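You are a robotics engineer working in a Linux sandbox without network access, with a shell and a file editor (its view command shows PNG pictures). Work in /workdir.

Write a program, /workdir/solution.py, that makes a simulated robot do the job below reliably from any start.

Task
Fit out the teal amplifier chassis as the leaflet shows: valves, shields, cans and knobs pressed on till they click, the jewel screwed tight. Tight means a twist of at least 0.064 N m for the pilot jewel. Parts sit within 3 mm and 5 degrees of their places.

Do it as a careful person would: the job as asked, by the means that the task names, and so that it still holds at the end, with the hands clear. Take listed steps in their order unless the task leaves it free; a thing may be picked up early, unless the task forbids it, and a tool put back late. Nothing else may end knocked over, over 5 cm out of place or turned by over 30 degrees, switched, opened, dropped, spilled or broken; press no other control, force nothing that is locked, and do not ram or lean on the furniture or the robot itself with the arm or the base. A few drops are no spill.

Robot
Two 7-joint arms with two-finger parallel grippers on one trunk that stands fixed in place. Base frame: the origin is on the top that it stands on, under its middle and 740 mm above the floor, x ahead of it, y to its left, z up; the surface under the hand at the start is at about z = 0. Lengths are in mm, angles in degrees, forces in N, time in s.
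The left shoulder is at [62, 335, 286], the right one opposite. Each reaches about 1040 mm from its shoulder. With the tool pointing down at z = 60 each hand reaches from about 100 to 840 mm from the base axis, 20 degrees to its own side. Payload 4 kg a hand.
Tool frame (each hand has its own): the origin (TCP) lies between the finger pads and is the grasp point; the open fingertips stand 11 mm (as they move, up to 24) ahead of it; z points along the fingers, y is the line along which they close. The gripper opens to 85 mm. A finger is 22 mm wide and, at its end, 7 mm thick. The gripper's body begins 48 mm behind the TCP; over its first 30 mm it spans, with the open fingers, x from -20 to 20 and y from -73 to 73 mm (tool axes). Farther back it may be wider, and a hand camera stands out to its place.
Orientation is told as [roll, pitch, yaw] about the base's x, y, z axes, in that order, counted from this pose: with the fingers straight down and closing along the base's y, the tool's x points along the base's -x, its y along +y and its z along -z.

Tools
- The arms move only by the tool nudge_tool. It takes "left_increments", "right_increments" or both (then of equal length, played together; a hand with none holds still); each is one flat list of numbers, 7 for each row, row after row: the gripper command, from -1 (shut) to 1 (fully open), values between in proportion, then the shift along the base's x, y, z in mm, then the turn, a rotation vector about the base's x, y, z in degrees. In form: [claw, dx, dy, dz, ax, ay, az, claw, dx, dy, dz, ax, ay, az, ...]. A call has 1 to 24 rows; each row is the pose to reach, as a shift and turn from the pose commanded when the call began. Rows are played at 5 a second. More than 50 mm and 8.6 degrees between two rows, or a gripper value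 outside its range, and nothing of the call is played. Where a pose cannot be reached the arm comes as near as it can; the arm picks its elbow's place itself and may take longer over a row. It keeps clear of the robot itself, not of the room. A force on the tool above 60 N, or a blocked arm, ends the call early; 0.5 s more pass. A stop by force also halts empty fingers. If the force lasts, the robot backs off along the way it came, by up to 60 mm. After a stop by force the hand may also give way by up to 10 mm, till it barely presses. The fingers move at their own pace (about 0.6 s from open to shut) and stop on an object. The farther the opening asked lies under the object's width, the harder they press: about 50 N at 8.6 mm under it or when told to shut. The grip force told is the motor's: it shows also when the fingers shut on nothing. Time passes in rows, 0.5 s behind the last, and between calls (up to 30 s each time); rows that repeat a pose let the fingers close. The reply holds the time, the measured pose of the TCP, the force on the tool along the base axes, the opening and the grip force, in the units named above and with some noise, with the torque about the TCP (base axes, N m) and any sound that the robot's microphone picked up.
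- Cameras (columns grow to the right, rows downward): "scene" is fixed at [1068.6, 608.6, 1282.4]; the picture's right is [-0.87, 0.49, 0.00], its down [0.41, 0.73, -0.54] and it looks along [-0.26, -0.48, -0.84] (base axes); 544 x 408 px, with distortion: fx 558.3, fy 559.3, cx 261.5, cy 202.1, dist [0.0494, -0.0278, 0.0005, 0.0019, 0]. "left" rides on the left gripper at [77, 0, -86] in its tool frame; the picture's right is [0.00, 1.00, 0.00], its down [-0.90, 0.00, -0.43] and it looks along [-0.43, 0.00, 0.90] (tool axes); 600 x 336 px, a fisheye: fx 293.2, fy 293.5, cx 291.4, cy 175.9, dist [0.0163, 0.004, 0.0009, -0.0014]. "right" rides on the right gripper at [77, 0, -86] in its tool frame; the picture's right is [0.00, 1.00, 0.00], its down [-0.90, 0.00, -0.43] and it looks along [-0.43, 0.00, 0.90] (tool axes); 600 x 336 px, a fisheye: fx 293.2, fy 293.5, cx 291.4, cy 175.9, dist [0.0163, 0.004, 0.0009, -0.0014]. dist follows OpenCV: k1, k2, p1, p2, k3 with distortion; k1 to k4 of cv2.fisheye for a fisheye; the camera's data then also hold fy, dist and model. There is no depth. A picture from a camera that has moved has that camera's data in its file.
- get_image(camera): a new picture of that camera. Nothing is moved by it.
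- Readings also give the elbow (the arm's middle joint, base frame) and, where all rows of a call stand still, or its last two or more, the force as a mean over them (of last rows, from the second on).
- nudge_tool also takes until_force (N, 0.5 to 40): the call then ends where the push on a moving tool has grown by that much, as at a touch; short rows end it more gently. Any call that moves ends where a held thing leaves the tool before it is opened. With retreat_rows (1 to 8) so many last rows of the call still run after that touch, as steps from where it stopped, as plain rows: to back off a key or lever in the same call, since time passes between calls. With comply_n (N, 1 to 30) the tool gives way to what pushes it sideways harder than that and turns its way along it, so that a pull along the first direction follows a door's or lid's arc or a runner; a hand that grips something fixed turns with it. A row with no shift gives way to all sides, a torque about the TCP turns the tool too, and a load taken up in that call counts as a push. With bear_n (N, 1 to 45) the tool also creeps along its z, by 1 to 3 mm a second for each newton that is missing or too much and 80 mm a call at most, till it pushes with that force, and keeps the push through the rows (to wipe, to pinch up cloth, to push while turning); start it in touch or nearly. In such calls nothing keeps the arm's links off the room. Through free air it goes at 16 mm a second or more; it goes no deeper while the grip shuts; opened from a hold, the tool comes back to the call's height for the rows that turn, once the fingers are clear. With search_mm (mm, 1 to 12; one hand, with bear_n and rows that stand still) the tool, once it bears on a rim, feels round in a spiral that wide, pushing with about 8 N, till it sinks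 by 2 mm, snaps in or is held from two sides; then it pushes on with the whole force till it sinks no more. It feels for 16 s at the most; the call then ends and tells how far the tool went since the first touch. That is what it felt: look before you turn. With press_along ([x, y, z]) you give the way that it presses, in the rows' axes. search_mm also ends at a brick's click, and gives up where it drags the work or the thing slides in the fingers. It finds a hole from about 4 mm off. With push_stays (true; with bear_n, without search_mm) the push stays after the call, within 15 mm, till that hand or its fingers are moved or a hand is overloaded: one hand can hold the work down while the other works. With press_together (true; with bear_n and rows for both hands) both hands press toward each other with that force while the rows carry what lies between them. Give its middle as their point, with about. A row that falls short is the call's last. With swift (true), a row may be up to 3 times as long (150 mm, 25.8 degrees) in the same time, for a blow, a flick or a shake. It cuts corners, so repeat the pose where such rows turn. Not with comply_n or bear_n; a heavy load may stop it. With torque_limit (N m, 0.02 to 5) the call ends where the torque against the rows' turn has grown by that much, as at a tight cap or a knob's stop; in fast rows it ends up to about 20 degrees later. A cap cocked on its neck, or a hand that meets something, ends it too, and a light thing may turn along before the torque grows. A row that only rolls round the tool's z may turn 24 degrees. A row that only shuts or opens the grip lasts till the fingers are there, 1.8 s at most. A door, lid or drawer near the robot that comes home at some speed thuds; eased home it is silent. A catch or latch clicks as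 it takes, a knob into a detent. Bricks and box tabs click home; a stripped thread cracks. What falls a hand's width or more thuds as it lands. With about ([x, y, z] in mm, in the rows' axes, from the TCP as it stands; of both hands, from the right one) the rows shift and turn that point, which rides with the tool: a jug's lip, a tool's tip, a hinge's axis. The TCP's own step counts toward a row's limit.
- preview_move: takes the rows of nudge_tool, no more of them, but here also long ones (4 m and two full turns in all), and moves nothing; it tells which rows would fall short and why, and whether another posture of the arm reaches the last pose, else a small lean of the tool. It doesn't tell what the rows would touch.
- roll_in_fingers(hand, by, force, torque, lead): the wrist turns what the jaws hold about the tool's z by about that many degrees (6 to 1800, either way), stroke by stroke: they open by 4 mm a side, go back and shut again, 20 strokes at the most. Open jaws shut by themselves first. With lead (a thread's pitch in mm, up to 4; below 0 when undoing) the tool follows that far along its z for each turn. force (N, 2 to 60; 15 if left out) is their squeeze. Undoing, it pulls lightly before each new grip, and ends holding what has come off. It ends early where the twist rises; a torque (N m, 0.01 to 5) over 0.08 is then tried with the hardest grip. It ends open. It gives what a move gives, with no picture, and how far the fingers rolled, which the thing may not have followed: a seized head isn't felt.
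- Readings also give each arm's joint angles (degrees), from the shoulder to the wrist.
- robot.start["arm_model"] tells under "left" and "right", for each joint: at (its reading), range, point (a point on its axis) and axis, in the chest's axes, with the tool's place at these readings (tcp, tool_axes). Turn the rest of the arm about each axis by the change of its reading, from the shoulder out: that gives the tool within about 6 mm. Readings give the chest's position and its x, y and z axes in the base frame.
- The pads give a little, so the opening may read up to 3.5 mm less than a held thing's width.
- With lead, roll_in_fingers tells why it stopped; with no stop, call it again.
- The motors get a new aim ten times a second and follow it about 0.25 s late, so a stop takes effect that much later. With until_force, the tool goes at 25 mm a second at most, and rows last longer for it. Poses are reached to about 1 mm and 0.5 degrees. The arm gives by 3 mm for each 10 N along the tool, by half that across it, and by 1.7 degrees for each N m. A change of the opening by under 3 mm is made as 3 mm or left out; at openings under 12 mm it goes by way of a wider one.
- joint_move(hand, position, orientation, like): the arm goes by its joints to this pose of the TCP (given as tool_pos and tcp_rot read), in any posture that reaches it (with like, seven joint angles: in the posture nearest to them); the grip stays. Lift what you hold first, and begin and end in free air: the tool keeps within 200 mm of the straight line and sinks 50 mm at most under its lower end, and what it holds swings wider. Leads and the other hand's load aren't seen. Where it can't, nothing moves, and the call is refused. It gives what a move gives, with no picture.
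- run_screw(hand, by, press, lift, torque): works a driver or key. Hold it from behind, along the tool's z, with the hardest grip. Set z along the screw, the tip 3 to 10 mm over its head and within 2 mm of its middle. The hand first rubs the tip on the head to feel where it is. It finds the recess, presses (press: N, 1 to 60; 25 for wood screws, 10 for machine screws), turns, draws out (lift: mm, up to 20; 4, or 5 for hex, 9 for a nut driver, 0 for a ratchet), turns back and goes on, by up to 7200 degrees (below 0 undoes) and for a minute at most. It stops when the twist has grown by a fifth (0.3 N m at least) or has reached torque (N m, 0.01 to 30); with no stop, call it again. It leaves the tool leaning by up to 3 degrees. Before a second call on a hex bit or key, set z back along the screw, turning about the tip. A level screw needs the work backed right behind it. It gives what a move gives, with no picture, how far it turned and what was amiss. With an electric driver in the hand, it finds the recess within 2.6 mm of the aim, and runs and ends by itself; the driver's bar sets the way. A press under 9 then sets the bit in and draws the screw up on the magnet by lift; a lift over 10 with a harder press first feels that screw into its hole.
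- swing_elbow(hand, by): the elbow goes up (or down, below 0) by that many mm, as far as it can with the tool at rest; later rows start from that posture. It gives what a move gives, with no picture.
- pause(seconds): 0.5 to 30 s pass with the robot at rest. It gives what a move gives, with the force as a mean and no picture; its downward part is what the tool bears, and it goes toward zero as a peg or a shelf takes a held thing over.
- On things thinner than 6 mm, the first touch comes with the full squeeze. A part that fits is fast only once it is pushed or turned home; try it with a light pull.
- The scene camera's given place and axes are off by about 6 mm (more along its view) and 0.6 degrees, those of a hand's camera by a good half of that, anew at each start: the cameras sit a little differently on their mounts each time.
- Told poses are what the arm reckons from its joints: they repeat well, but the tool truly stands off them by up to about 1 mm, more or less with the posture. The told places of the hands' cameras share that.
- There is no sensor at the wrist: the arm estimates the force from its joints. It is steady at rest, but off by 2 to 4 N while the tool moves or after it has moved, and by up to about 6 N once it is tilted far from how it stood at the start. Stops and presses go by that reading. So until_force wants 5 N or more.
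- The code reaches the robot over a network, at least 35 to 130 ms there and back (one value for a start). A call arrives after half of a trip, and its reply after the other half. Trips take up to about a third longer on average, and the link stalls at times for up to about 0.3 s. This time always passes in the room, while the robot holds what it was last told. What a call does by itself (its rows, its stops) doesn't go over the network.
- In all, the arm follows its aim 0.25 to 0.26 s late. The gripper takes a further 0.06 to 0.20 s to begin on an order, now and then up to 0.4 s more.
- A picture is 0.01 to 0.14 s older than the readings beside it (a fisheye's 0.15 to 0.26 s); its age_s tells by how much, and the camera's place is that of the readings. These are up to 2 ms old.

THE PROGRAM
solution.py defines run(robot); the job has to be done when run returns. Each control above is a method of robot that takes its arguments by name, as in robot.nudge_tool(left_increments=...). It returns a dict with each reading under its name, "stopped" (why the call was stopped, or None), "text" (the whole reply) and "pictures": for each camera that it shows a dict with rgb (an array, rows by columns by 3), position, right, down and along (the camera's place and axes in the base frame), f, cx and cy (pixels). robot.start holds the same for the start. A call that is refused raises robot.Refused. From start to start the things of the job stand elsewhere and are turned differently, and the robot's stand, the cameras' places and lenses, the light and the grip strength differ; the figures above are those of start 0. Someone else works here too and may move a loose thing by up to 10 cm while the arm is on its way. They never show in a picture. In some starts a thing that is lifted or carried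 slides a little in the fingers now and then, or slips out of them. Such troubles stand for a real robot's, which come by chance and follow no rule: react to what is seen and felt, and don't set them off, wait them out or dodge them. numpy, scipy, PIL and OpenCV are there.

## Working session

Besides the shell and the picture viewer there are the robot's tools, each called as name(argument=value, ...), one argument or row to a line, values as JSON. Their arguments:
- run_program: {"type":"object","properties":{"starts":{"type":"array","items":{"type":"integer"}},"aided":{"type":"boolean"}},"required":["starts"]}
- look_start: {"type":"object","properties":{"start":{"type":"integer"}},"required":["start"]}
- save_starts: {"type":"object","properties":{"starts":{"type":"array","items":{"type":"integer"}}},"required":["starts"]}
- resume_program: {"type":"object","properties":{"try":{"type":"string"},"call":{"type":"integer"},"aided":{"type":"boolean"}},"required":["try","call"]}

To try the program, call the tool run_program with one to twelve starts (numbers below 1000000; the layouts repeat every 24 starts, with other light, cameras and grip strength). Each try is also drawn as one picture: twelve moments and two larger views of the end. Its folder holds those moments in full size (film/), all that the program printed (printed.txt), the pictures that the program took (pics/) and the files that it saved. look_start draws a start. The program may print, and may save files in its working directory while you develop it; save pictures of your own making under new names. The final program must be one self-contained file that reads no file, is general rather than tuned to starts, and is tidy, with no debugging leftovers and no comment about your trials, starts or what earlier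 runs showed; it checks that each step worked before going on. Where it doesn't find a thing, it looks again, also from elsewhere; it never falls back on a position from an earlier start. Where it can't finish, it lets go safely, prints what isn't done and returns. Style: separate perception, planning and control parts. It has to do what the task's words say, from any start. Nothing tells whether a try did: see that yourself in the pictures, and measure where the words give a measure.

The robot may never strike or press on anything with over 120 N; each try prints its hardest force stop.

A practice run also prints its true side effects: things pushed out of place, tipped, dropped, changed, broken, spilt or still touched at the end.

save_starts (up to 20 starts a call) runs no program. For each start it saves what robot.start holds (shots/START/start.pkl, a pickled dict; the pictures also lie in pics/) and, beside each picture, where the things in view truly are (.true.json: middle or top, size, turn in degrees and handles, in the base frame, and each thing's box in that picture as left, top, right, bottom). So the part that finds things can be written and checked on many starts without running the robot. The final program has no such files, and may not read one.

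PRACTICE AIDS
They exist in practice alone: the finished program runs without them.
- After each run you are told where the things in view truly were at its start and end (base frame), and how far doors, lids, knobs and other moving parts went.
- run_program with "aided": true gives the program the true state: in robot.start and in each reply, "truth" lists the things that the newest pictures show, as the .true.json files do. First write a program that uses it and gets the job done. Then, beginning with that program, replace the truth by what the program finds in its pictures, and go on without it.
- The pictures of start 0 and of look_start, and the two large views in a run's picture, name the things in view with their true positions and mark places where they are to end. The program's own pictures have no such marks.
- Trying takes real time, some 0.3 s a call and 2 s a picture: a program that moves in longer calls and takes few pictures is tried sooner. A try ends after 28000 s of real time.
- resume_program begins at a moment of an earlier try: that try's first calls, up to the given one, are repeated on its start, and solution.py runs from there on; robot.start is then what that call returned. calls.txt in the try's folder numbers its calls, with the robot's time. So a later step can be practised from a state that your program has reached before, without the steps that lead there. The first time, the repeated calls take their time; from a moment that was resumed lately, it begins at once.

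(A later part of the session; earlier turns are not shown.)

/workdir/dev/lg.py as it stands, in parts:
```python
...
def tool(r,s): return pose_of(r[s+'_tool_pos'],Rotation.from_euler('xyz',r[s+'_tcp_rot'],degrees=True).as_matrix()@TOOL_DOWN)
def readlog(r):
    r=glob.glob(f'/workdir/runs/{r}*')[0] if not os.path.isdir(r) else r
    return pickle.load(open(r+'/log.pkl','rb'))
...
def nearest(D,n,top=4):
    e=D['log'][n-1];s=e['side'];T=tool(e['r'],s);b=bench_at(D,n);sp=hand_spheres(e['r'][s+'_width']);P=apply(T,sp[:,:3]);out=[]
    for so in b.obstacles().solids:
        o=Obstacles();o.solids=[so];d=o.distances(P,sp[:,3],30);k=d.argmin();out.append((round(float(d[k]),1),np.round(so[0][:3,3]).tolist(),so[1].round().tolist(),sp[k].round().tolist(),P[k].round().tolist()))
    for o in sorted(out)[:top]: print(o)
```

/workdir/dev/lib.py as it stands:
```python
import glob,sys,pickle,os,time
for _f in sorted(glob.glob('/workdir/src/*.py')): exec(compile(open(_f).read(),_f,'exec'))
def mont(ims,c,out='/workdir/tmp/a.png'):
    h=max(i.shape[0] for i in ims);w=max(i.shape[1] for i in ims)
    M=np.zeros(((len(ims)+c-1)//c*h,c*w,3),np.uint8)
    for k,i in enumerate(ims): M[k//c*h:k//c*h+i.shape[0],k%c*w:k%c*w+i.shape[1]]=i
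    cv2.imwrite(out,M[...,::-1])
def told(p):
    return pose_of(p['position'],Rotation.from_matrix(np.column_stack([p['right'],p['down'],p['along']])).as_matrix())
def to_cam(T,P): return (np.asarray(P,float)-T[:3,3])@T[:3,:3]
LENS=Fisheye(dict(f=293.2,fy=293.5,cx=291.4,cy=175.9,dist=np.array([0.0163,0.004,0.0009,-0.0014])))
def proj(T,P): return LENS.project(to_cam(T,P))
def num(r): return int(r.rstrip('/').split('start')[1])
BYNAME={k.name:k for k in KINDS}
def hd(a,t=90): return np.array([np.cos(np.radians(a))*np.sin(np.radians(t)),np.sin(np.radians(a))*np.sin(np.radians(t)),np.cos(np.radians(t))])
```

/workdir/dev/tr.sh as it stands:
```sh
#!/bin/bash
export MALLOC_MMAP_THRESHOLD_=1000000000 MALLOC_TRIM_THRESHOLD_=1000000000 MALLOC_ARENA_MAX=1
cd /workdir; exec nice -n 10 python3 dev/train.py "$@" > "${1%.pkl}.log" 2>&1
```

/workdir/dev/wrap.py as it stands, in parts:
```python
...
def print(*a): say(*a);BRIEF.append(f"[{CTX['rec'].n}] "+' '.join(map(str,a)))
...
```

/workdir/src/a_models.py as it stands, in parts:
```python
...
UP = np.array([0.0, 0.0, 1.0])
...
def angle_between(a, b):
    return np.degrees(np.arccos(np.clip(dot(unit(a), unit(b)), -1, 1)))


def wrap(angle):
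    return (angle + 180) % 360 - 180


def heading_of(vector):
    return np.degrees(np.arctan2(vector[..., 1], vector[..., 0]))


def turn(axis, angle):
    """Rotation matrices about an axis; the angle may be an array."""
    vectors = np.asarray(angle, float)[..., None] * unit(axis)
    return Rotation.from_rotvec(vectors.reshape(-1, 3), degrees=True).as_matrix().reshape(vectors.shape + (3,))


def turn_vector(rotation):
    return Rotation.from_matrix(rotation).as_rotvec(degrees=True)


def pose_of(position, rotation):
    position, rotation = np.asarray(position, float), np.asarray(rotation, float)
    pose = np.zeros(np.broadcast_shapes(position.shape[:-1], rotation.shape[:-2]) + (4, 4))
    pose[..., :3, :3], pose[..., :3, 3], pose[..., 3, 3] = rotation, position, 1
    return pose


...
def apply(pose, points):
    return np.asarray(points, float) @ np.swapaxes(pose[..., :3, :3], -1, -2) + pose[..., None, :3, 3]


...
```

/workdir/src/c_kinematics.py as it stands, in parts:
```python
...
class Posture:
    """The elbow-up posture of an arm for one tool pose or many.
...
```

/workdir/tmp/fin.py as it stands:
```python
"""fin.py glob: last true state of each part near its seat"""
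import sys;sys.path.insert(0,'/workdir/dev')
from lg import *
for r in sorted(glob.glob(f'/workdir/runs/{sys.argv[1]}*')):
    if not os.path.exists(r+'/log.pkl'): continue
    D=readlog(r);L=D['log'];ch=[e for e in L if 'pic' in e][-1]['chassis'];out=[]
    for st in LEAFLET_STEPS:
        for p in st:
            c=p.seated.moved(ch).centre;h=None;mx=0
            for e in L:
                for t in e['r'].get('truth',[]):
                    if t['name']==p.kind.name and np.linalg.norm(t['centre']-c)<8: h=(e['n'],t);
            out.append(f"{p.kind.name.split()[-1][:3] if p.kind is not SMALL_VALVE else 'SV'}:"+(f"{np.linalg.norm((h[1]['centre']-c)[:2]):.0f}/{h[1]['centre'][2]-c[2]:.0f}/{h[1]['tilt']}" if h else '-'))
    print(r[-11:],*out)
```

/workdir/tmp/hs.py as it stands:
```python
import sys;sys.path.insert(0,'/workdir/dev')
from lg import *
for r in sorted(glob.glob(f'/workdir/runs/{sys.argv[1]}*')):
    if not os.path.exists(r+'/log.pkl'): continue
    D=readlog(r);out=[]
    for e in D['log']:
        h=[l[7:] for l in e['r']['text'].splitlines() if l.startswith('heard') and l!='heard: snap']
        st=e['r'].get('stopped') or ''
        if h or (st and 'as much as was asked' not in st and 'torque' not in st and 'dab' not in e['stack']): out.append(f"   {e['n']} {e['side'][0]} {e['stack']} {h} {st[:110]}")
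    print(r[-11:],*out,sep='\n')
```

```bash
cd /workdir/dev && cat > ../tmp/ln.py <<'EOF'
import sys;sys.path.insert(0,'/workdir/dev')
from lg import *
import re
for r in sorted(glob.glob(f'/workdir/runs/{sys.argv[1]}*')):
    if not os.path.exists(r+'/log.pkl'): continue
    D=readlog(r);out=[];last=-9
    for e in D['log']:
        h=[l for l in e['r']['text'].splitlines() if not l.startswith(('left_','right_','chest','time','heard','stopped','stops so','hardest','truth','left joints','right joints','fingers rolled'))]
        h=[l for l in h if re.search(sys.argv[2],l)]
        if h and 'pic' not in e:
            s=e['side'];T=tool(e['r'],s)
            if e['n']>last+3: out.append(f"   {e['n']} {s[0]} {e['stack'][-30:]} {np.round(T[:3,3]).tolist()} lean {angle_between(T[:3,2],-UP):.0f} sag {Posture(s,T).elbow[2]-e['r'][s+'_elbow'][2]:.0f} {str(h)[:130]}")
            last=e['n']
    if out: print(r[-11:],*out[:6],sep='\n')
EOF
python3 ../tmp/ln.py 032 'lean|rub|brush|touch' | cut -c1-220; python3 lg.py 032_start69 126 132 t | cut -c1-330;  grep -n -B8 -A3 "688 t.*something" ../runs/032_start61/trace.txt | cut -c1-200
```

```text
032_start59
   1049 r find_mouth>dab [673.0, 79.0, 93.0] lean 17 sag 1 ['the right tool went since the first touch: [-0.8, -1.2, -9.8]']
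032_start61
   694 l recover>free_hand>set_down [726.0, -2.0, 89.0] lean 94 sag 15 ['the left forearm leant on something, up to 70 N']
   1177 l find_mouth>dab [486.0, 45.0, 89.0] lean 1 sag 3 ['the left tool went since the first touch: [1.4, 1.9, -10.4]']
   1263 r find_mouth>dab [463.0, -72.0, 91.0] lean 15 sag 6 ['the right tool went since the first touch: [-0.9, 1.6, -10.3]']
   1301 l find_mouth>dab [460.0, -136.0, 91.0] lean 15 sag 6 ['the left tool went since the first touch: [1.5, 2.5, -10.3]']
032_start62
   772 l find_mouth>dab [681.0, 106.0, 89.0] lean 1 sag 2 ['the left tool went since the first touch: [-2.0, -1.3, -10.4]']
   802 l find_mouth>dab [647.0, -73.0, 95.0] lean 16 sag 12 ['the left tool went since the first touch: [-0.6, -0.8, -10.3]']
   865 r find_mouth>dab [656.0, -13.0, 91.0] lean 15 sag 7 ['the right tool went since the first touch: [-0.2, -0.6, -9.3]']
   971 r find_mouth>dab [634.0, -167.0, 93.0] lean 1 sag 10 ['the right tool went since the first touch: [-0.4, -2.1, -5.8]']
032_start64
   882 l find_mouth>dab [792.0, 151.0, 89.0] lean 15 sag 5 ['the left tool went since the first touch: [-0.2, 0.3, -4.0]']
   954 l find_mouth>dab [708.0, 130.0, 92.0] lean 15 sag 10 ['the left tool went since the first touch: [-2.6, -1.3, -10.2]']
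   987 r find_mouth>dab [644.0, 110.0, 92.0] lean 18 sag 7 ['the right tool went since the first touch: [-1.6, -1.3, -9.4]']
   1072 r find_mouth>dab [529.0, 86.0, 92.0] lean 0 sag 5 ['the right tool went since the first touch: [1.2, -0.8, -9.5]']
032_start65
   687 r find_mouth>dab [695.0, -22.0, 92.0] lean 16 sag 8 ['the right tool went since the first touch: [1.4, -2.2, -10.3]']
   829 r find_mouth>dab [512.0, -8.0, 89.0] lean 2 sag 2 ['the right tool went since the first touch: [0.8, -2.0, -10.3]']
032_start66
   772 l find_mouth>dab [675.0, -34.0, 91.0] lean 16 sag 4 ['the left tool went since the first touch: [-1.0, 0.7, -9.3]']
   807 r find_mouth>dab [678.0, 16.0, 92.0] lean 16 sag 3 ['the right tool went since the first touch: [-0.4, -2.2, -10.3]']
032_start67
   362 l inspect>look>travel [600.0, 256.0, 81.0] lean 63 sag 167 ['the left forearm leant on something, up to 66 N']
   1010 l find_mouth>dab [699.0, 83.0, 93.0] lean 1 sag 7 ['the left tool went since the first touch: [-0.7, 0.1, -9.5]']
   1051 r find_mouth>dab [631.0, 89.0, 88.0] lean 16 sag 11 ['the right tool went since the first touch: [-1.0, -0.1, -9.6]']
   1132 r find_mouth>dab [512.0, 101.0, 94.0] lean 15 sag 7 ['the right tool went since the first touch: [-0.4, -1.2, -9.3]']
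032_start69
   540 r recover>free_hand>set_down [763.0, 28.0, 112.0] lean 71 sag 96 ['the right forearm leant on something, up to 71 N']
032_start70
   678 r over>free_hand>set_down>travel [444.0, -47.0, 83.0] lean 60 sag 114 ['the right forearm leant on something, up to 20 N']
   1068 r find_mouth>dab [680.0, 54.0, 94.0] lean 17 sag 13 ['the right tool went since the first touch: [-2.3, -0.6, -10.5]']
   1205 r find_mouth>dab [675.0, -139.0, 91.0] lean 30 sag 2 ['the right tool went since the first touch: [0.3, -1.9, -10.1]']
032_start71
   878 r find_mouth>dab [683.0, 12.0, 89.0] lean 16 sag 3 ['the right tool went since the first touch: [-0.8, -0.3, -9.7]']
126 r dab t263 [543.8, -81.5, 111.6] [2, -63, -76] rows 3 miss [0.2, 0.2, -0.0] 0.8 model [659, -48, 101, -42] J [55, 70, 8, 55, 42, 97, 45] F [-3, -1, 7] w 31.9  
    ["right joints allow a turn about the tool's z of: [260.0, -140.0]"]
127 r dab t264 [539.8, -76.8, 106.7] [4, -60, -75] rows 3 miss [-4.0, 4.7, -2.2] 4.5 model [656, -48, 100, -42] J [55, 67, 6, 60, 42, 92, 43] F [-14, -8, -23] w 31.9  stopped in row 3 (right hand): the force on the tool passed its limit at 60 N (the readings are from after the stop); the commanded pose is now the me
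    ["right joints allow a turn about the tool's z of: [270.0, -140.0]", 'stops so far: 1, the hardest at 60 N', 'stopped in row 3 (right hand): the force on the tool passed its limit at 60 N (the readings are from after the stop); the commanded pose is now the measured one']
128 r dab t265 [542.8, -81.8, 112.2] [3, -65, -76] rows 3 miss [5.3, -3.6, 9.7] 5.3 model [638, -46, 94, -40] J [56, 70, 8, 56, 43, 96, 44] F [0, 2, 8] w 31.9  
    ["right joints allow a turn about the tool's z of: [270.0, -140.0]", 'stops so far: 1, the hardest at 60 N']
129 r dab t266 [542.5, -81.7, 112.2] [4, -65, -76] rows 3 miss [-0.5, -0.2, 4.2] 0.2 model [653, -49, 100, -41] J [56, 70, 8, 56, 43, 96, 44] F [-2, 2, 15] w 31.9  
    ["right joints allow a turn about the tool's z of: [270.0, -140.0]", 'stops so far: 1, the hardest at 60 N']
130 r dab t267 [542.3, -80.3, 111.3] [4, -64, -76] rows 3 miss [-0.2, 1.3, 3.0] 0.7 model [653, -49, 99, -41] J [56, 70, 8, 57, 43, 96, 44] F [-2, -3, 14] w 31.9  
    ["right joints allow a turn about the tool's z of: [270.0, -140.0]", 'stops so far: 1, the hardest at 60 N']
131 r dab t268 [543.0, -78.2, 108.9] [4, -63, -76] rows 3 miss [0.7, 2.1, 1.8] 0.8 model [652, -49, 99, -41] J [55, 70, 8, 56, 43, 95, 43] F [-2, 0, -2] w 31.9  stopped in row 3 (right hand): the force on the tool passed its limit at 60 N (the readings are from after the stop); the commanded pose is now the me
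    ["right joints allow a turn about the tool's z of: [270.0, -140.0]", 'stops so far: 2, the hardest at 60 N', 'stopped in row 3 (right hand): the force on the tool passed its limit at 60 N (the readings are from after the stop); the commanded pose is now the measured one']
132 r press_on t270 [543.1, -77.3, 108.1] [5, -63, -77] rows 3 miss [0.1, 0.9, 3.4] 0.7 model [652, -48, 98, -40] J [55, 69, 8, 57, 43, 95, 43] F [-5, 0, 2] w 31.9  
    ["right joints allow a turn about the tool's z of: [270.0, -140.0]", 'stops so far: 2, the hardest at 60 N']
44-[584 t1058]   pushes 6 [0.2,2.7,64.0]@15/4 [-0.2,2.1,63.9]@15/4 [-0.1,2.4,64.1]@15/6 [-1.1,1.9,63.9]@15/6 [-1.1,4.3,57.1]@17/6 [-1.3,3.9,56.3]@22/7S
45-[605 t1102] PICK right valve shield [527.0, -452.0, 13.0] err [-1.3, 0.5, 0.5] tilt 90/90 sure 3.2 lean 45 grip 45 merit 8.6 -> SEAT
46-[620 t1134]   held err [-2.0, 0.4, -0.7] tilt 0/0 | seen
47-[622 t1136]   held err [-2.1, 1.5, -0.8] tilt 0/0 | seen
48-[662 t1182]   pushes 7 [61.1,2.6,63.7]@16/6 [61.9,1.8,63.8]@16/4 [61.3,3.6,63.5]@15/2 [61.0,1.8,63.8]@17/5 [61.0,1.0,63.9]@15/4 [59.8,2.7,56.8]@17/3 [60.2,2.5,55.8]@23/7S
49-[672 t1211] PICK left valve shield [629.0, 371.0, 13.0] err [-0.3, 0.6, 0.5] tilt 90/90 sure 0.3 lean 30 grip 60 merit 7.8 -> SEAT
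50-[683 t1235]   held err [-0.5, -0.5, 1.1] tilt 0/178 | seen
51-[687 t1244]   held err [0.5, 0.4, -0.3] tilt 0/140 | seen
52:[688 t1246] valve shield: something is in the part's way
53-[688 t1246]   RECOVER [('left', "stopped in row 7 (left hand): the force on the tool changed by as much as was asked; the commanded pose now lies on the row's line, as far along as the tool got", '
54-[693 t1257]   held err [-0.3, -0.8, -0.2] tilt 0/177 | seen
55-[709 t1287] valve shield: the part is not where it was
```

```bash
cd /workdir/dev && python3 - <<'EOF'
from lg import *
D=readlog('032_start69');L=D['log']
for e in L[119:142]:
    r=e['r'];print(e['n'],[(t['centre'],t['tilt']) for t in r['truth'] if t['name'].startswith('rect') or 'chassis' in t['name']],r.get('right_force'),r.get('right_ft_torque'),r.get('right_elbow'),[l for l in r['text'].splitlines() if l.startswith('heard')],np.round(e['k'].get('right_increments',[0]*7)[-6:],1))
nearest(D,126,4)
EOF
sed -n 3,8p ../runs/032_start69/trace.txt | cut -c1-250
```

```text
120 [([615.0, -40.0, 62.0], 0), ([550.0, -96.0, 108.0], 1)] [-1.2, -2.9, 13.9] [1.79, -0.06, 0.09] [297.0, -8.9, 418.9] [] [ 0.   0.  -4.2  0.   0.   0. ]
121 [([615.0, -40.0, 62.0], 0), ([549.0, -97.0, 114.0], 2)] [-2.8, 0.7, -2.3] [-0.62, -0.23, 0.54] [294.9, -7.0, 418.0] [] [0.  0.  8.6 0.  0.  0. ]
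122 [([615.0, -40.0, 62.0], 0), ([548.0, -98.0, 114.0], 2)] [-2.8, 1.2, -2.1] [-0.54, -0.25, 0.52] [295.1, -7.8, 420.0] [] [-1.2 -1.  -0.2  0.   0.   0. ]
123 [([615.0, -40.0, 62.0], 0), ([548.0, -97.0, 110.0], 2)] [-2.2, -0.5, 1.0] [-0.1, -0.16, 0.6] [295.1, -7.8, 420.0] [] [ 0.   0.  -4.2  0.   0.   0. ]
124 [([615.0, -40.0, 62.0], 0), ([549.0, -97.0, 107.0], 1)] [-4.5, -2.0, 5.9] [0.53, -0.31, 1.18] [295.0, -9.0, 423.1] [] [ 0.   0.  -4.2  0.   0.   0. ]
125 [([615.0, -40.0, 62.0], 0), ([549.0, -97.0, 106.0], 2)] [-5.9, -6.6, 9.1] [1.25, -0.38, 1.9] [294.0, -10.0, 426.0] [] [ 0.  0. -3.  0.  0.  0.]
126 [([615.0, -40.0, 62.0], 0), ([549.0, -98.0, 103.0], 2)] [-3.1, -1.0, 6.9] [-0.01, -0.29, 0.18] [293.0, -10.0, 428.8] [] [-0.5 -0.8 -2.1  0.   0.   0. ]
127 [([615.0, -40.0, 62.0], 0), ([545.0, -92.0, 102.0], 9)] [-14.3, -8.3, -23.4] [-0.54, -0.38, 1.02] [286.1, -16.9, 451.8] [] [ 0.   0.  -2.7  0.   0.   0. ]
128 [([615.0, -40.0, 62.0], 0), ([548.0, -99.0, 109.0], 8)] [-0.3, 2.2, 7.9] [-0.75, -0.29, 0.35] [288.0, -6.9, 429.1] [] [-2.3 -1.4 -4.2  0.   0.   0. ]
129 [([615.0, -40.0, 62.0], 0), ([547.0, -98.0, 109.0], 8)] [-2.3, 1.9, 15.0] [-0.72, -0.28, 0.51] [288.0, -6.9, 429.1] [] [ 0.2  0.3 -4.2  0.   0.   0. ]
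130 [([615.0, -40.0, 62.0], 0), ([548.0, -97.0, 108.0], 7)] [-2.5, -2.7, 13.8] [-0.34, -0.25, 0.74] [288.0, -7.8, 432.1] [] [ 0.   0.1 -3.9  0.   0.   0. ]
131 [([615.0, -40.0, 62.0], 0), ([548.0, -93.0, 108.0], 11)] [-2.1, 0.4, -2.4] [-0.58, -0.17, 0.34] [289.0, -8.0, 431.8] [] [ 0.   0.  -4.2  0.   0.   0. ]
132 [([615.0, -40.0, 62.0], 0), ([548.0, -92.0, 107.0], 11)] [-4.7, -0.1, 2.0] [-0.24, -0.21, 0.53] [288.0, -8.9, 433.9] [] [ 0.   0.  -4.2  0.   0.   0. ]
133 [([615.0, -40.0, 62.0], 0), ([546.0, -90.0, 105.0], 10)] [-11.9, -3.2, 10.8] [1.24, -0.05, 1.75] [287.0, -10.0, 438.0] [] [ 0.   0.  -4.2  0.   0.   0. ]
134 [([615.0, -40.0, 62.0], 0), ([546.0, -90.0, 104.0], 10)] [-8.4, -1.4, 12.5] [0.9, -0.06, 1.3] [285.1, -10.0, 440.9] [] [-1.7 -0.4 -4.2  0.   0.   0. ]
135 [([615.0, -40.0, 62.0], 0), ([546.0, -90.0, 103.0], 10)] [-3.7, -2.6, 12.1] [-0.42, -0.61, 0.96] [282.0, -9.0, 444.2] [] [-0.8 -0.1 -4.2  0.   0.   0. ]
136 [([615.0, -40.0, 62.0], 0), ([544.0, -87.0, 103.0], 17)] [-5.1, 3.5, 6.1] [-0.32, -0.32, 0.62] [279.0, -6.1, 442.2] [] [ 0.   0.  -4.2  0.   0.   0. ]
137 [([615.0, -40.0, 62.0], 0), ([544.0, -87.0, 103.0], 16)] [-8.6, -1.5, 9.4] [-0.51, -0.19, 0.51] [278.0, -5.8, 443.1] [] [-0.3  0.6 -4.2  0.   0.   0. ]
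138 [([615.0, -40.0, 62.0], 0), ([544.0, -88.0, 103.0], 15)] [-8.4, 2.3, 21.8] [-1.01, -0.06, 0.45] [277.0, -6.1, 442.9] [] [-0.9 -0.1 -4.2  0.   0.   0. ]
139 [([615.0, -40.0, 62.0], 0), ([544.0, -88.0, 103.0], 15)] [-6.8, 3.3, 6.0] [-0.6, -0.25, 0.43] [278.2, -5.0, 441.0] [] [-0.9  0.5 -4.2  0.   0.   0. ]
140 [([615.0, -40.0, 62.0], 0), ([449.0, -37.0, 16.0], 91)] [-2.5, 0.3, -1.8] [-0.34, -0.31, 0.51] [278.0, -5.0, 442.0] [] [0. 0. 0. 0. 0. 0.]
141 [([615.0, -40.0, 62.0], 0), ([439.0, -43.0, 16.0], 91)] [-2.7, 0.5, -2.0] [-0.38, -0.35, 0.52] [270.2, -15.9, 471.1] [] [ 0.  0. 45. -0. -0.  0.]
142 [([615.0, -40.0, 62.0], 0), ([439.0, -43.0, 16.0], 91)] [-1.6, -0.9, -1.3] [-0.1, -0.31, 0.23] [236.8, -89.0, 581.9] [] [  5.1 -11.3  50.   50.4 -69.3 -76.5]
(-11.0, [548.0, 108.0, 84.0], [25.0, 23.0, 28.0], [66.0, 30.0, -157.0, 23.0], [525.0, 90.0, 124.0])
(2.4, [549.0, 39.0, 69.0], [17.0, 0.0], [84.0, 6.0, -96.0, 18.0], [516.0, 39.0, 80.0])
(4.4, [615.0, -41.0, 34.0], [185.0, 100.0, 22.0], [91.0, 6.0, -108.0, 18.0], [512.0, 52.0, 79.0])
(22.2, [549.0, -97.0, 69.0], [17.0, 0.0], [10.0, -16.0, 23.0, 0.0], [533.0, -101.0, 92.0])
[105 t232] PICK right rectifier valve [773.0, -369.0, 28.0] err [0.0, -0.8, 0.0] tilt 90/91 sure 3.4 lean 30 grip 60 merit 10.5 -> SEAT
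[115 t248]   held err [-0.0, 0.6, 0.8] tilt 0/6 | seen foot moved [-0.8, -0.0, -0.4] 0 ev 63
[117 t252]   held err [-0.1, -0.3, -0.4] tilt 0/11 | seen foot moved [1.4, -0.0, 0.9] 0 ev 24
[140 t279]   pushes 4 [-54.3,65.2,68.7]@16/2 [-46.7,70.1,57.5]@-21/14 [-51.2,66.1,60.5]@-0/1 [-45.6,68.1,53.7]@8/6
[147 t298]   pushes 1 146.4@2/1
[148 t299] rectifier valve: the part did not click
```

```bash
cd /workdir
cd dev && export OMP_NUM_THREADS=1 OPENBLAS_NUM_THREADS=1 && (nohup python3 mktask.py ../runs/032_start{59,61,62,63,64,65} > ../tmp/mk1.log 2>&1 &) ; (nohup python3 mktask.py ../runs/032_start{66,67,68,69,70,71} > ../tmp/mk2.log 2>&1 &); cat > ../tmp/ik.py <<'EOF'
import sys;sys.path.insert(0,'/workdir/dev')
from lg import *
def chain(m,r,q):
    pose=pose_of(r['chest position'],np.transpose(r['chest axes']));A=[];P=[]
    for point,axis,ch in zip(m['point'],m['axis'],q-m['at']):
        A.append(pose[:3,:3]@axis);P.append(apply(pose,[point])[0]);R=turn(axis,ch);pose=pose@pose_of(point-R@point,R)
    return pose@pose_of(m['tcp'],np.transpose(m['tool_axes'])),np.array(A),np.array(P)
def sim(m,r,q,poses,w):
    for G in poses:
        for _ in range(2):
            T,A,P=chain(m,r,q);J=np.vstack([np.radians(np.cross(A,T[:3,3]-P).T),A.T])
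            q=q+w*(np.linalg.pinv(J*w)@np.r_[G[:3,3]-T[:3,3],turn_vector(G[:3,:3]@T[:3,:3].T)])
    return q,P[3]
C=[]
for run in ('032_start67','032_start70','032_start61'):
    D=readlog(run);last=D['start']
    for e in D['log']:
        if 'pic' in e: continue
        s=e['side'];r=e['r']
        if e['stack'].endswith('travel') and s+'_increments' in e['k']:
            rows=np.reshape(e['k'][s+'_increments'],(-1,7));T=tool(last,s);sag=Posture(s,tool(r,s)).elbow[2]-r[s+'_elbow'][2]
            if sag>45: C.append((D['start']['arm_model'][s],last,s,pose_of(T[:3,3]+rows[:,1:4],Rotation.from_rotvec(rows[:,4:],degrees=True).as_matrix()@T[:3,:3]),r,sag,e['n']))
        last=r
print(len(C),np.percentile([c[5] for c in C],[50,75,90,100]))
C=sorted(C,key=lambda c:-c[5])[:40]
for w in ([1]*7,[.6,.6,.6,.6,1,1,1],[1,1,1,1,.7,.7,.7]):
    E=[]
    for m,l,s,poses,r,sag,n in C:
        q,el=sim(m,l,np.array(l[s+'_joint angles']),poses,np.array(w));E.append((sag,sag+r[s+'_elbow'][2]-el[2],abs(wrap(q-r[s+'_joint angles'])).max()))
    E=np.array(E);print(w,'sag err',np.percentile(E[:,1]-E[:,0],[0,10,50,90,100]).round(),'joint err',np.percentile(E[:,2],[50,90]).round());print(E[:8].round().tolist())
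EOF
python3 ../tmp/ik.py
```

```text
44 [ 61.60435085  85.46009552 103.15322626 167.41957685]
[1, 1, 1, 1, 1, 1, 1] sag err [-38.  -4.  -1.   2.  24.] joint err [1. 2.]
[[167.0, 191.0, 3.0], [114.0, 119.0, 1.0], [109.0, 105.0, 1.0], [107.0, 108.0, 0.0], [105.0, 105.0, 1.0], [99.0, 102.0, 1.0], [99.0, 97.0, 1.0], [97.0, 93.0, 2.0]]
[0.6, 0.6, 0.6, 0.6, 1, 1, 1] sag err [-82. -54. -34. -12.   6.] joint err [19. 30.]
[[167.0, 163.0, 20.0], [114.0, 120.0, 1.0], [109.0, 27.0, 32.0], [107.0, 50.0, 28.0], [105.0, 68.0, 19.0], [99.0, 64.0, 23.0], [99.0, 65.0, 25.0], [97.0, 45.0, 21.0]]
[1, 1, 1, 1, 0.7, 0.7, 0.7] sag err [-1.  6. 23. 45. 84.] joint err [10. 17.]
[[167.0, 202.0, 6.0], [114.0, 119.0, 1.0], [109.0, 193.0, 20.0], [107.0, 149.0, 13.0], [105.0, 126.0, 9.0], [99.0, 121.0, 9.0], [99.0, 116.0, 9.0], [97.0, 133.0, 12.0]]
```

```bash
cd /workdir/dev && python3 - <<'EOF'
from lg import *
for run in ('032_start63','032_start68','032_start69'):
    D=readlog(run);L=D['log'];last=None;out=[]
    for e in L:
        if 'pic' in e and e['scenery']:
            p,h=e['scenery'][0];s=(np.round(p[:2,3]).astype(int).tolist(),round(heading_of(p[:3,0])),int(h[1]),len(e['scenery']))
            if s!=last: out.append((e['n'],*s))
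            last=s
    print(run,*out)
D=readlog('032_start63');nearest(D,641,3)
print({t['name'] for e in D['log'] for t in e['r']['truth']})
EOF
python3 lg.py 032_start63 641 641 t | cut -c1-700; cat ../tmp/mk?.log
```

```text
032_start63 (62, [347, 14], -3, 211, 51) (96, [346, 14], -3, 211, 49) (302, [345, 12], -3, 211, 48) (359, [346, 13], -4, 211, 44) (423, [348, 14], -2, 211, 34) (489, [344, 17], -4, 211, 46) (554, [344, 11], -4, 211, 42) (616, [344, 12], -4, 211, 56) (686, [347, 20], -3, 211, 43) (756, [348, 6], -3, 211, 45)
032_start68 (61, [267, -16], 0, 211, 54) (99, [271, -21], 0, 211, 55) (353, [267, -24], 0, 211, 44) (419, [267, -22], -1, 211, 51) (551, [268, -19], 0, 211, 44) (619, [268, -20], -1, 211, 49) (827, [268, -30], -1, 211, 47) (892, [268, -20], -1, 211, 52) (962, [264, -18], 0, 211, 34) (1029, [268, -26], 0, 211, 46) (1096, [268, -16], 1, 211, 47) (1165, [268, -17], 0, 211, 46) (1236, [227, -204], -53, 211, 55) (1315, [261, -20], -1, 211, 42) (1385, [259, -18], 0, 211, 47) (1458, [262, -21], -1, 211, 43) (1518, [262, -18], -2, 211, 54) (1582, [263, -17], 0, 211, 58) (1654, [257, -107], -3, 211, 52)
032_start69 (65, [333, 23], -12, 211, 52) (101, [333, 23], -11, 211, 52) (701, [334, 32], -9, 211, 44) (757, [333, 30], -9, 211, 52) (819, [333, 33], -10, 211, 41) (878, [332, 29], -11, 211, 46) (954, [333, 30], -9, 211, 42) (1011, [336, 32], -10, 211, 41)
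(7.8, [344.0, 12.0, 132.0], [6.0, 211.0, 148.0], [6.0, 52.0, -9.0, 4.0], [265.0, 88.0, 259.0])
(30.0, [0.0, 0.0, -496.0], [2000.0, 2000.0, 500.0], [-10.0, 43.0, 10.0, 0.0], [252.0, 100.0, 239.0])
(30.0, [205.0, -405.0, 15.0], [14.0, 34.0, 22.0], [-10.0, 43.0, 10.0, 0.0], [252.0, 100.0, 239.0])
{'power valve', 'valve amplifier chassis', 'valve shield', 'small valve', 'control knob', 'capacitor can', 'rectifier valve'}
641 l travel t1367 [239.8, 134.6, 265.7] [-21, 24, -162] rows 22 miss [-1.2, -6.8, 76.8] 1.7 model [395, 23, 69, -108] J [65, 13, -9, 110, 23, 83, -105] F [-3, -2, -2] w 85.1  stopped in row 20 (left hand): the force on the tool passed its limit at 60 N (the readings are from after the stop); the commanded pose is now the me
    ["left joints allow a turn about the tool's z of: [330.0, -70.0]", 'stops so far: 1, the hardest at 60 N', 'stopped in row 20 (left hand): the force on the tool passed its limit at 60 N (the readings are from after the stop); the commanded pose is now the measured one']
032_start59 268 242 held 58 with unsure 0 cal [24, 25] 0.38
032_start66 222 215 held 62 with unsure 0 cal [21, 19] 0.34
```

```bash
cd /workdir; ls -la src dev; ps aux | grep -E "python|tr.sh" | grep -v grep; tail -3 tmp/mk1.log tmp/mk2.log; ls data | tail -20; wc -l src/*.py
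```

```text
dev:
total 112
drwxr-xr-x  3 agent agent 4096 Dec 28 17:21 .
drwxr-xr-x 12 agent agent 4096 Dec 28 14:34 ..
drwxr-xr-x  2 agent agent 4096 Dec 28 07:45 __pycache__
-rw-r--r--  1 agent agent 5015 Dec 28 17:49 aid.py
-rw-r--r--  1 agent agent 3585 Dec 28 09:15 calib.py
-rw-r--r--  1 agent agent 1476 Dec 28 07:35 cam.py
-rw-r--r--  1 agent agent 3561 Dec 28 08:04 collect.py
-rw-r--r--  1 agent agent 3043 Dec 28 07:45 ex.py
-rw-r--r--  1 agent agent  802 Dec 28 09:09 export.py
-rw-r--r--  1 agent agent 3117 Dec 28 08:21 head.py
-rw-r--r--  1 agent agent 5038 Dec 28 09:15 label.py
-rw-r--r--  1 agent agent 2359 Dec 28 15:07 lg.py
-rw-r--r--  1 agent agent  977 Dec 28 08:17 lib.py
-rw-r--r--  1 agent agent 1243 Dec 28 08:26 mkdata.py
-rw-r--r--  1 agent agent 5943 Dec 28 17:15 mktask.py
-rw-r--r--  1 agent agent 6054 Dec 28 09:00 net.py
-rw-r--r--  1 agent agent  840 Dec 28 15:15 pv.py
-rw-r--r--  1 agent agent 1152 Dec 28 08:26 scene0.py
-rwxr-xr-x  1 agent agent  184 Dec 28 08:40 tr.sh
-rw-r--r--  1 agent agent 5968 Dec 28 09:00 train.py
-rw-r--r--  1 agent agent 5156 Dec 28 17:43 wrap.py
-rw-r--r--  1 agent agent  701 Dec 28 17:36 x_untangle.py

src:
total 196
drwxr-xr-x  2 agent agent  4096 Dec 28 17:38 .
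drwxr-xr-x 12 agent agent  4096 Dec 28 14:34 ..
-rw-r--r--  1 agent agent 10638 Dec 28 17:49 a_models.py
-rw-r--r--  1 agent agent  2627 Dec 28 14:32 b1_camera.py
-rw-r--r--  1 agent agent  3259 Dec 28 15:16 b2_network.py
-rw-r--r--  1 agent agent  6844 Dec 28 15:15 b3_view.py
-rw-r--r--  1 agent agent  7177 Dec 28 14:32 b4_fit.py
-rw-r--r--  1 agent agent  7777 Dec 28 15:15 b5_bench.py
-rw-r--r--  1 agent agent  5094 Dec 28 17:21 c_kinematics.py
-rw-r--r--  1 agent agent  5845 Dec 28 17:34 d1_routes.py
-rw-r--r--  1 agent agent  8141 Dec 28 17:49 d2_grasps.py
-rw-r--r--  1 agent agent  6413 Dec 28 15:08 d3_planner.py
-rw-r--r--  1 agent agent  9095 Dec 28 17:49 e_control.py
-rw-r--r--  1 agent agent 18164 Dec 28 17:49 f_job.py
-rw-r--r--  1 agent agent 80382 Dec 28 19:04 z_weights.py
025_start25.pkl
025_start26.pkl
026_start26.pkl
026_start29.pkl
027_start48.pkl
027_start49.pkl
027_start50.pkl
027_start51.pkl
027_start52.pkl
027_start53.pkl
027_start54.pkl
027_start55.pkl
027_start56.pkl
027_start57.pkl
027_start58.pkl
027_start60.pkl
032_start59.pkl
032_start61.pkl
032_start66.pkl
032_start67.pkl
   256 src/a_models.py
    49 src/b1_camera.py
    60 src/b2_network.py
   135 src/b3_view.py
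   135 src/b4_fit.py
   136 src/b5_bench.py
    86 src/c_kinematics.py
   101 src/d1_routes.py
   148 src/d2_grasps.py
   116 src/d3_planner.py
   191 src/e_control.py
   368 src/f_job.py
   669 src/z_weights.py
  2450 totaltail: option used in invalid context -- 3
```

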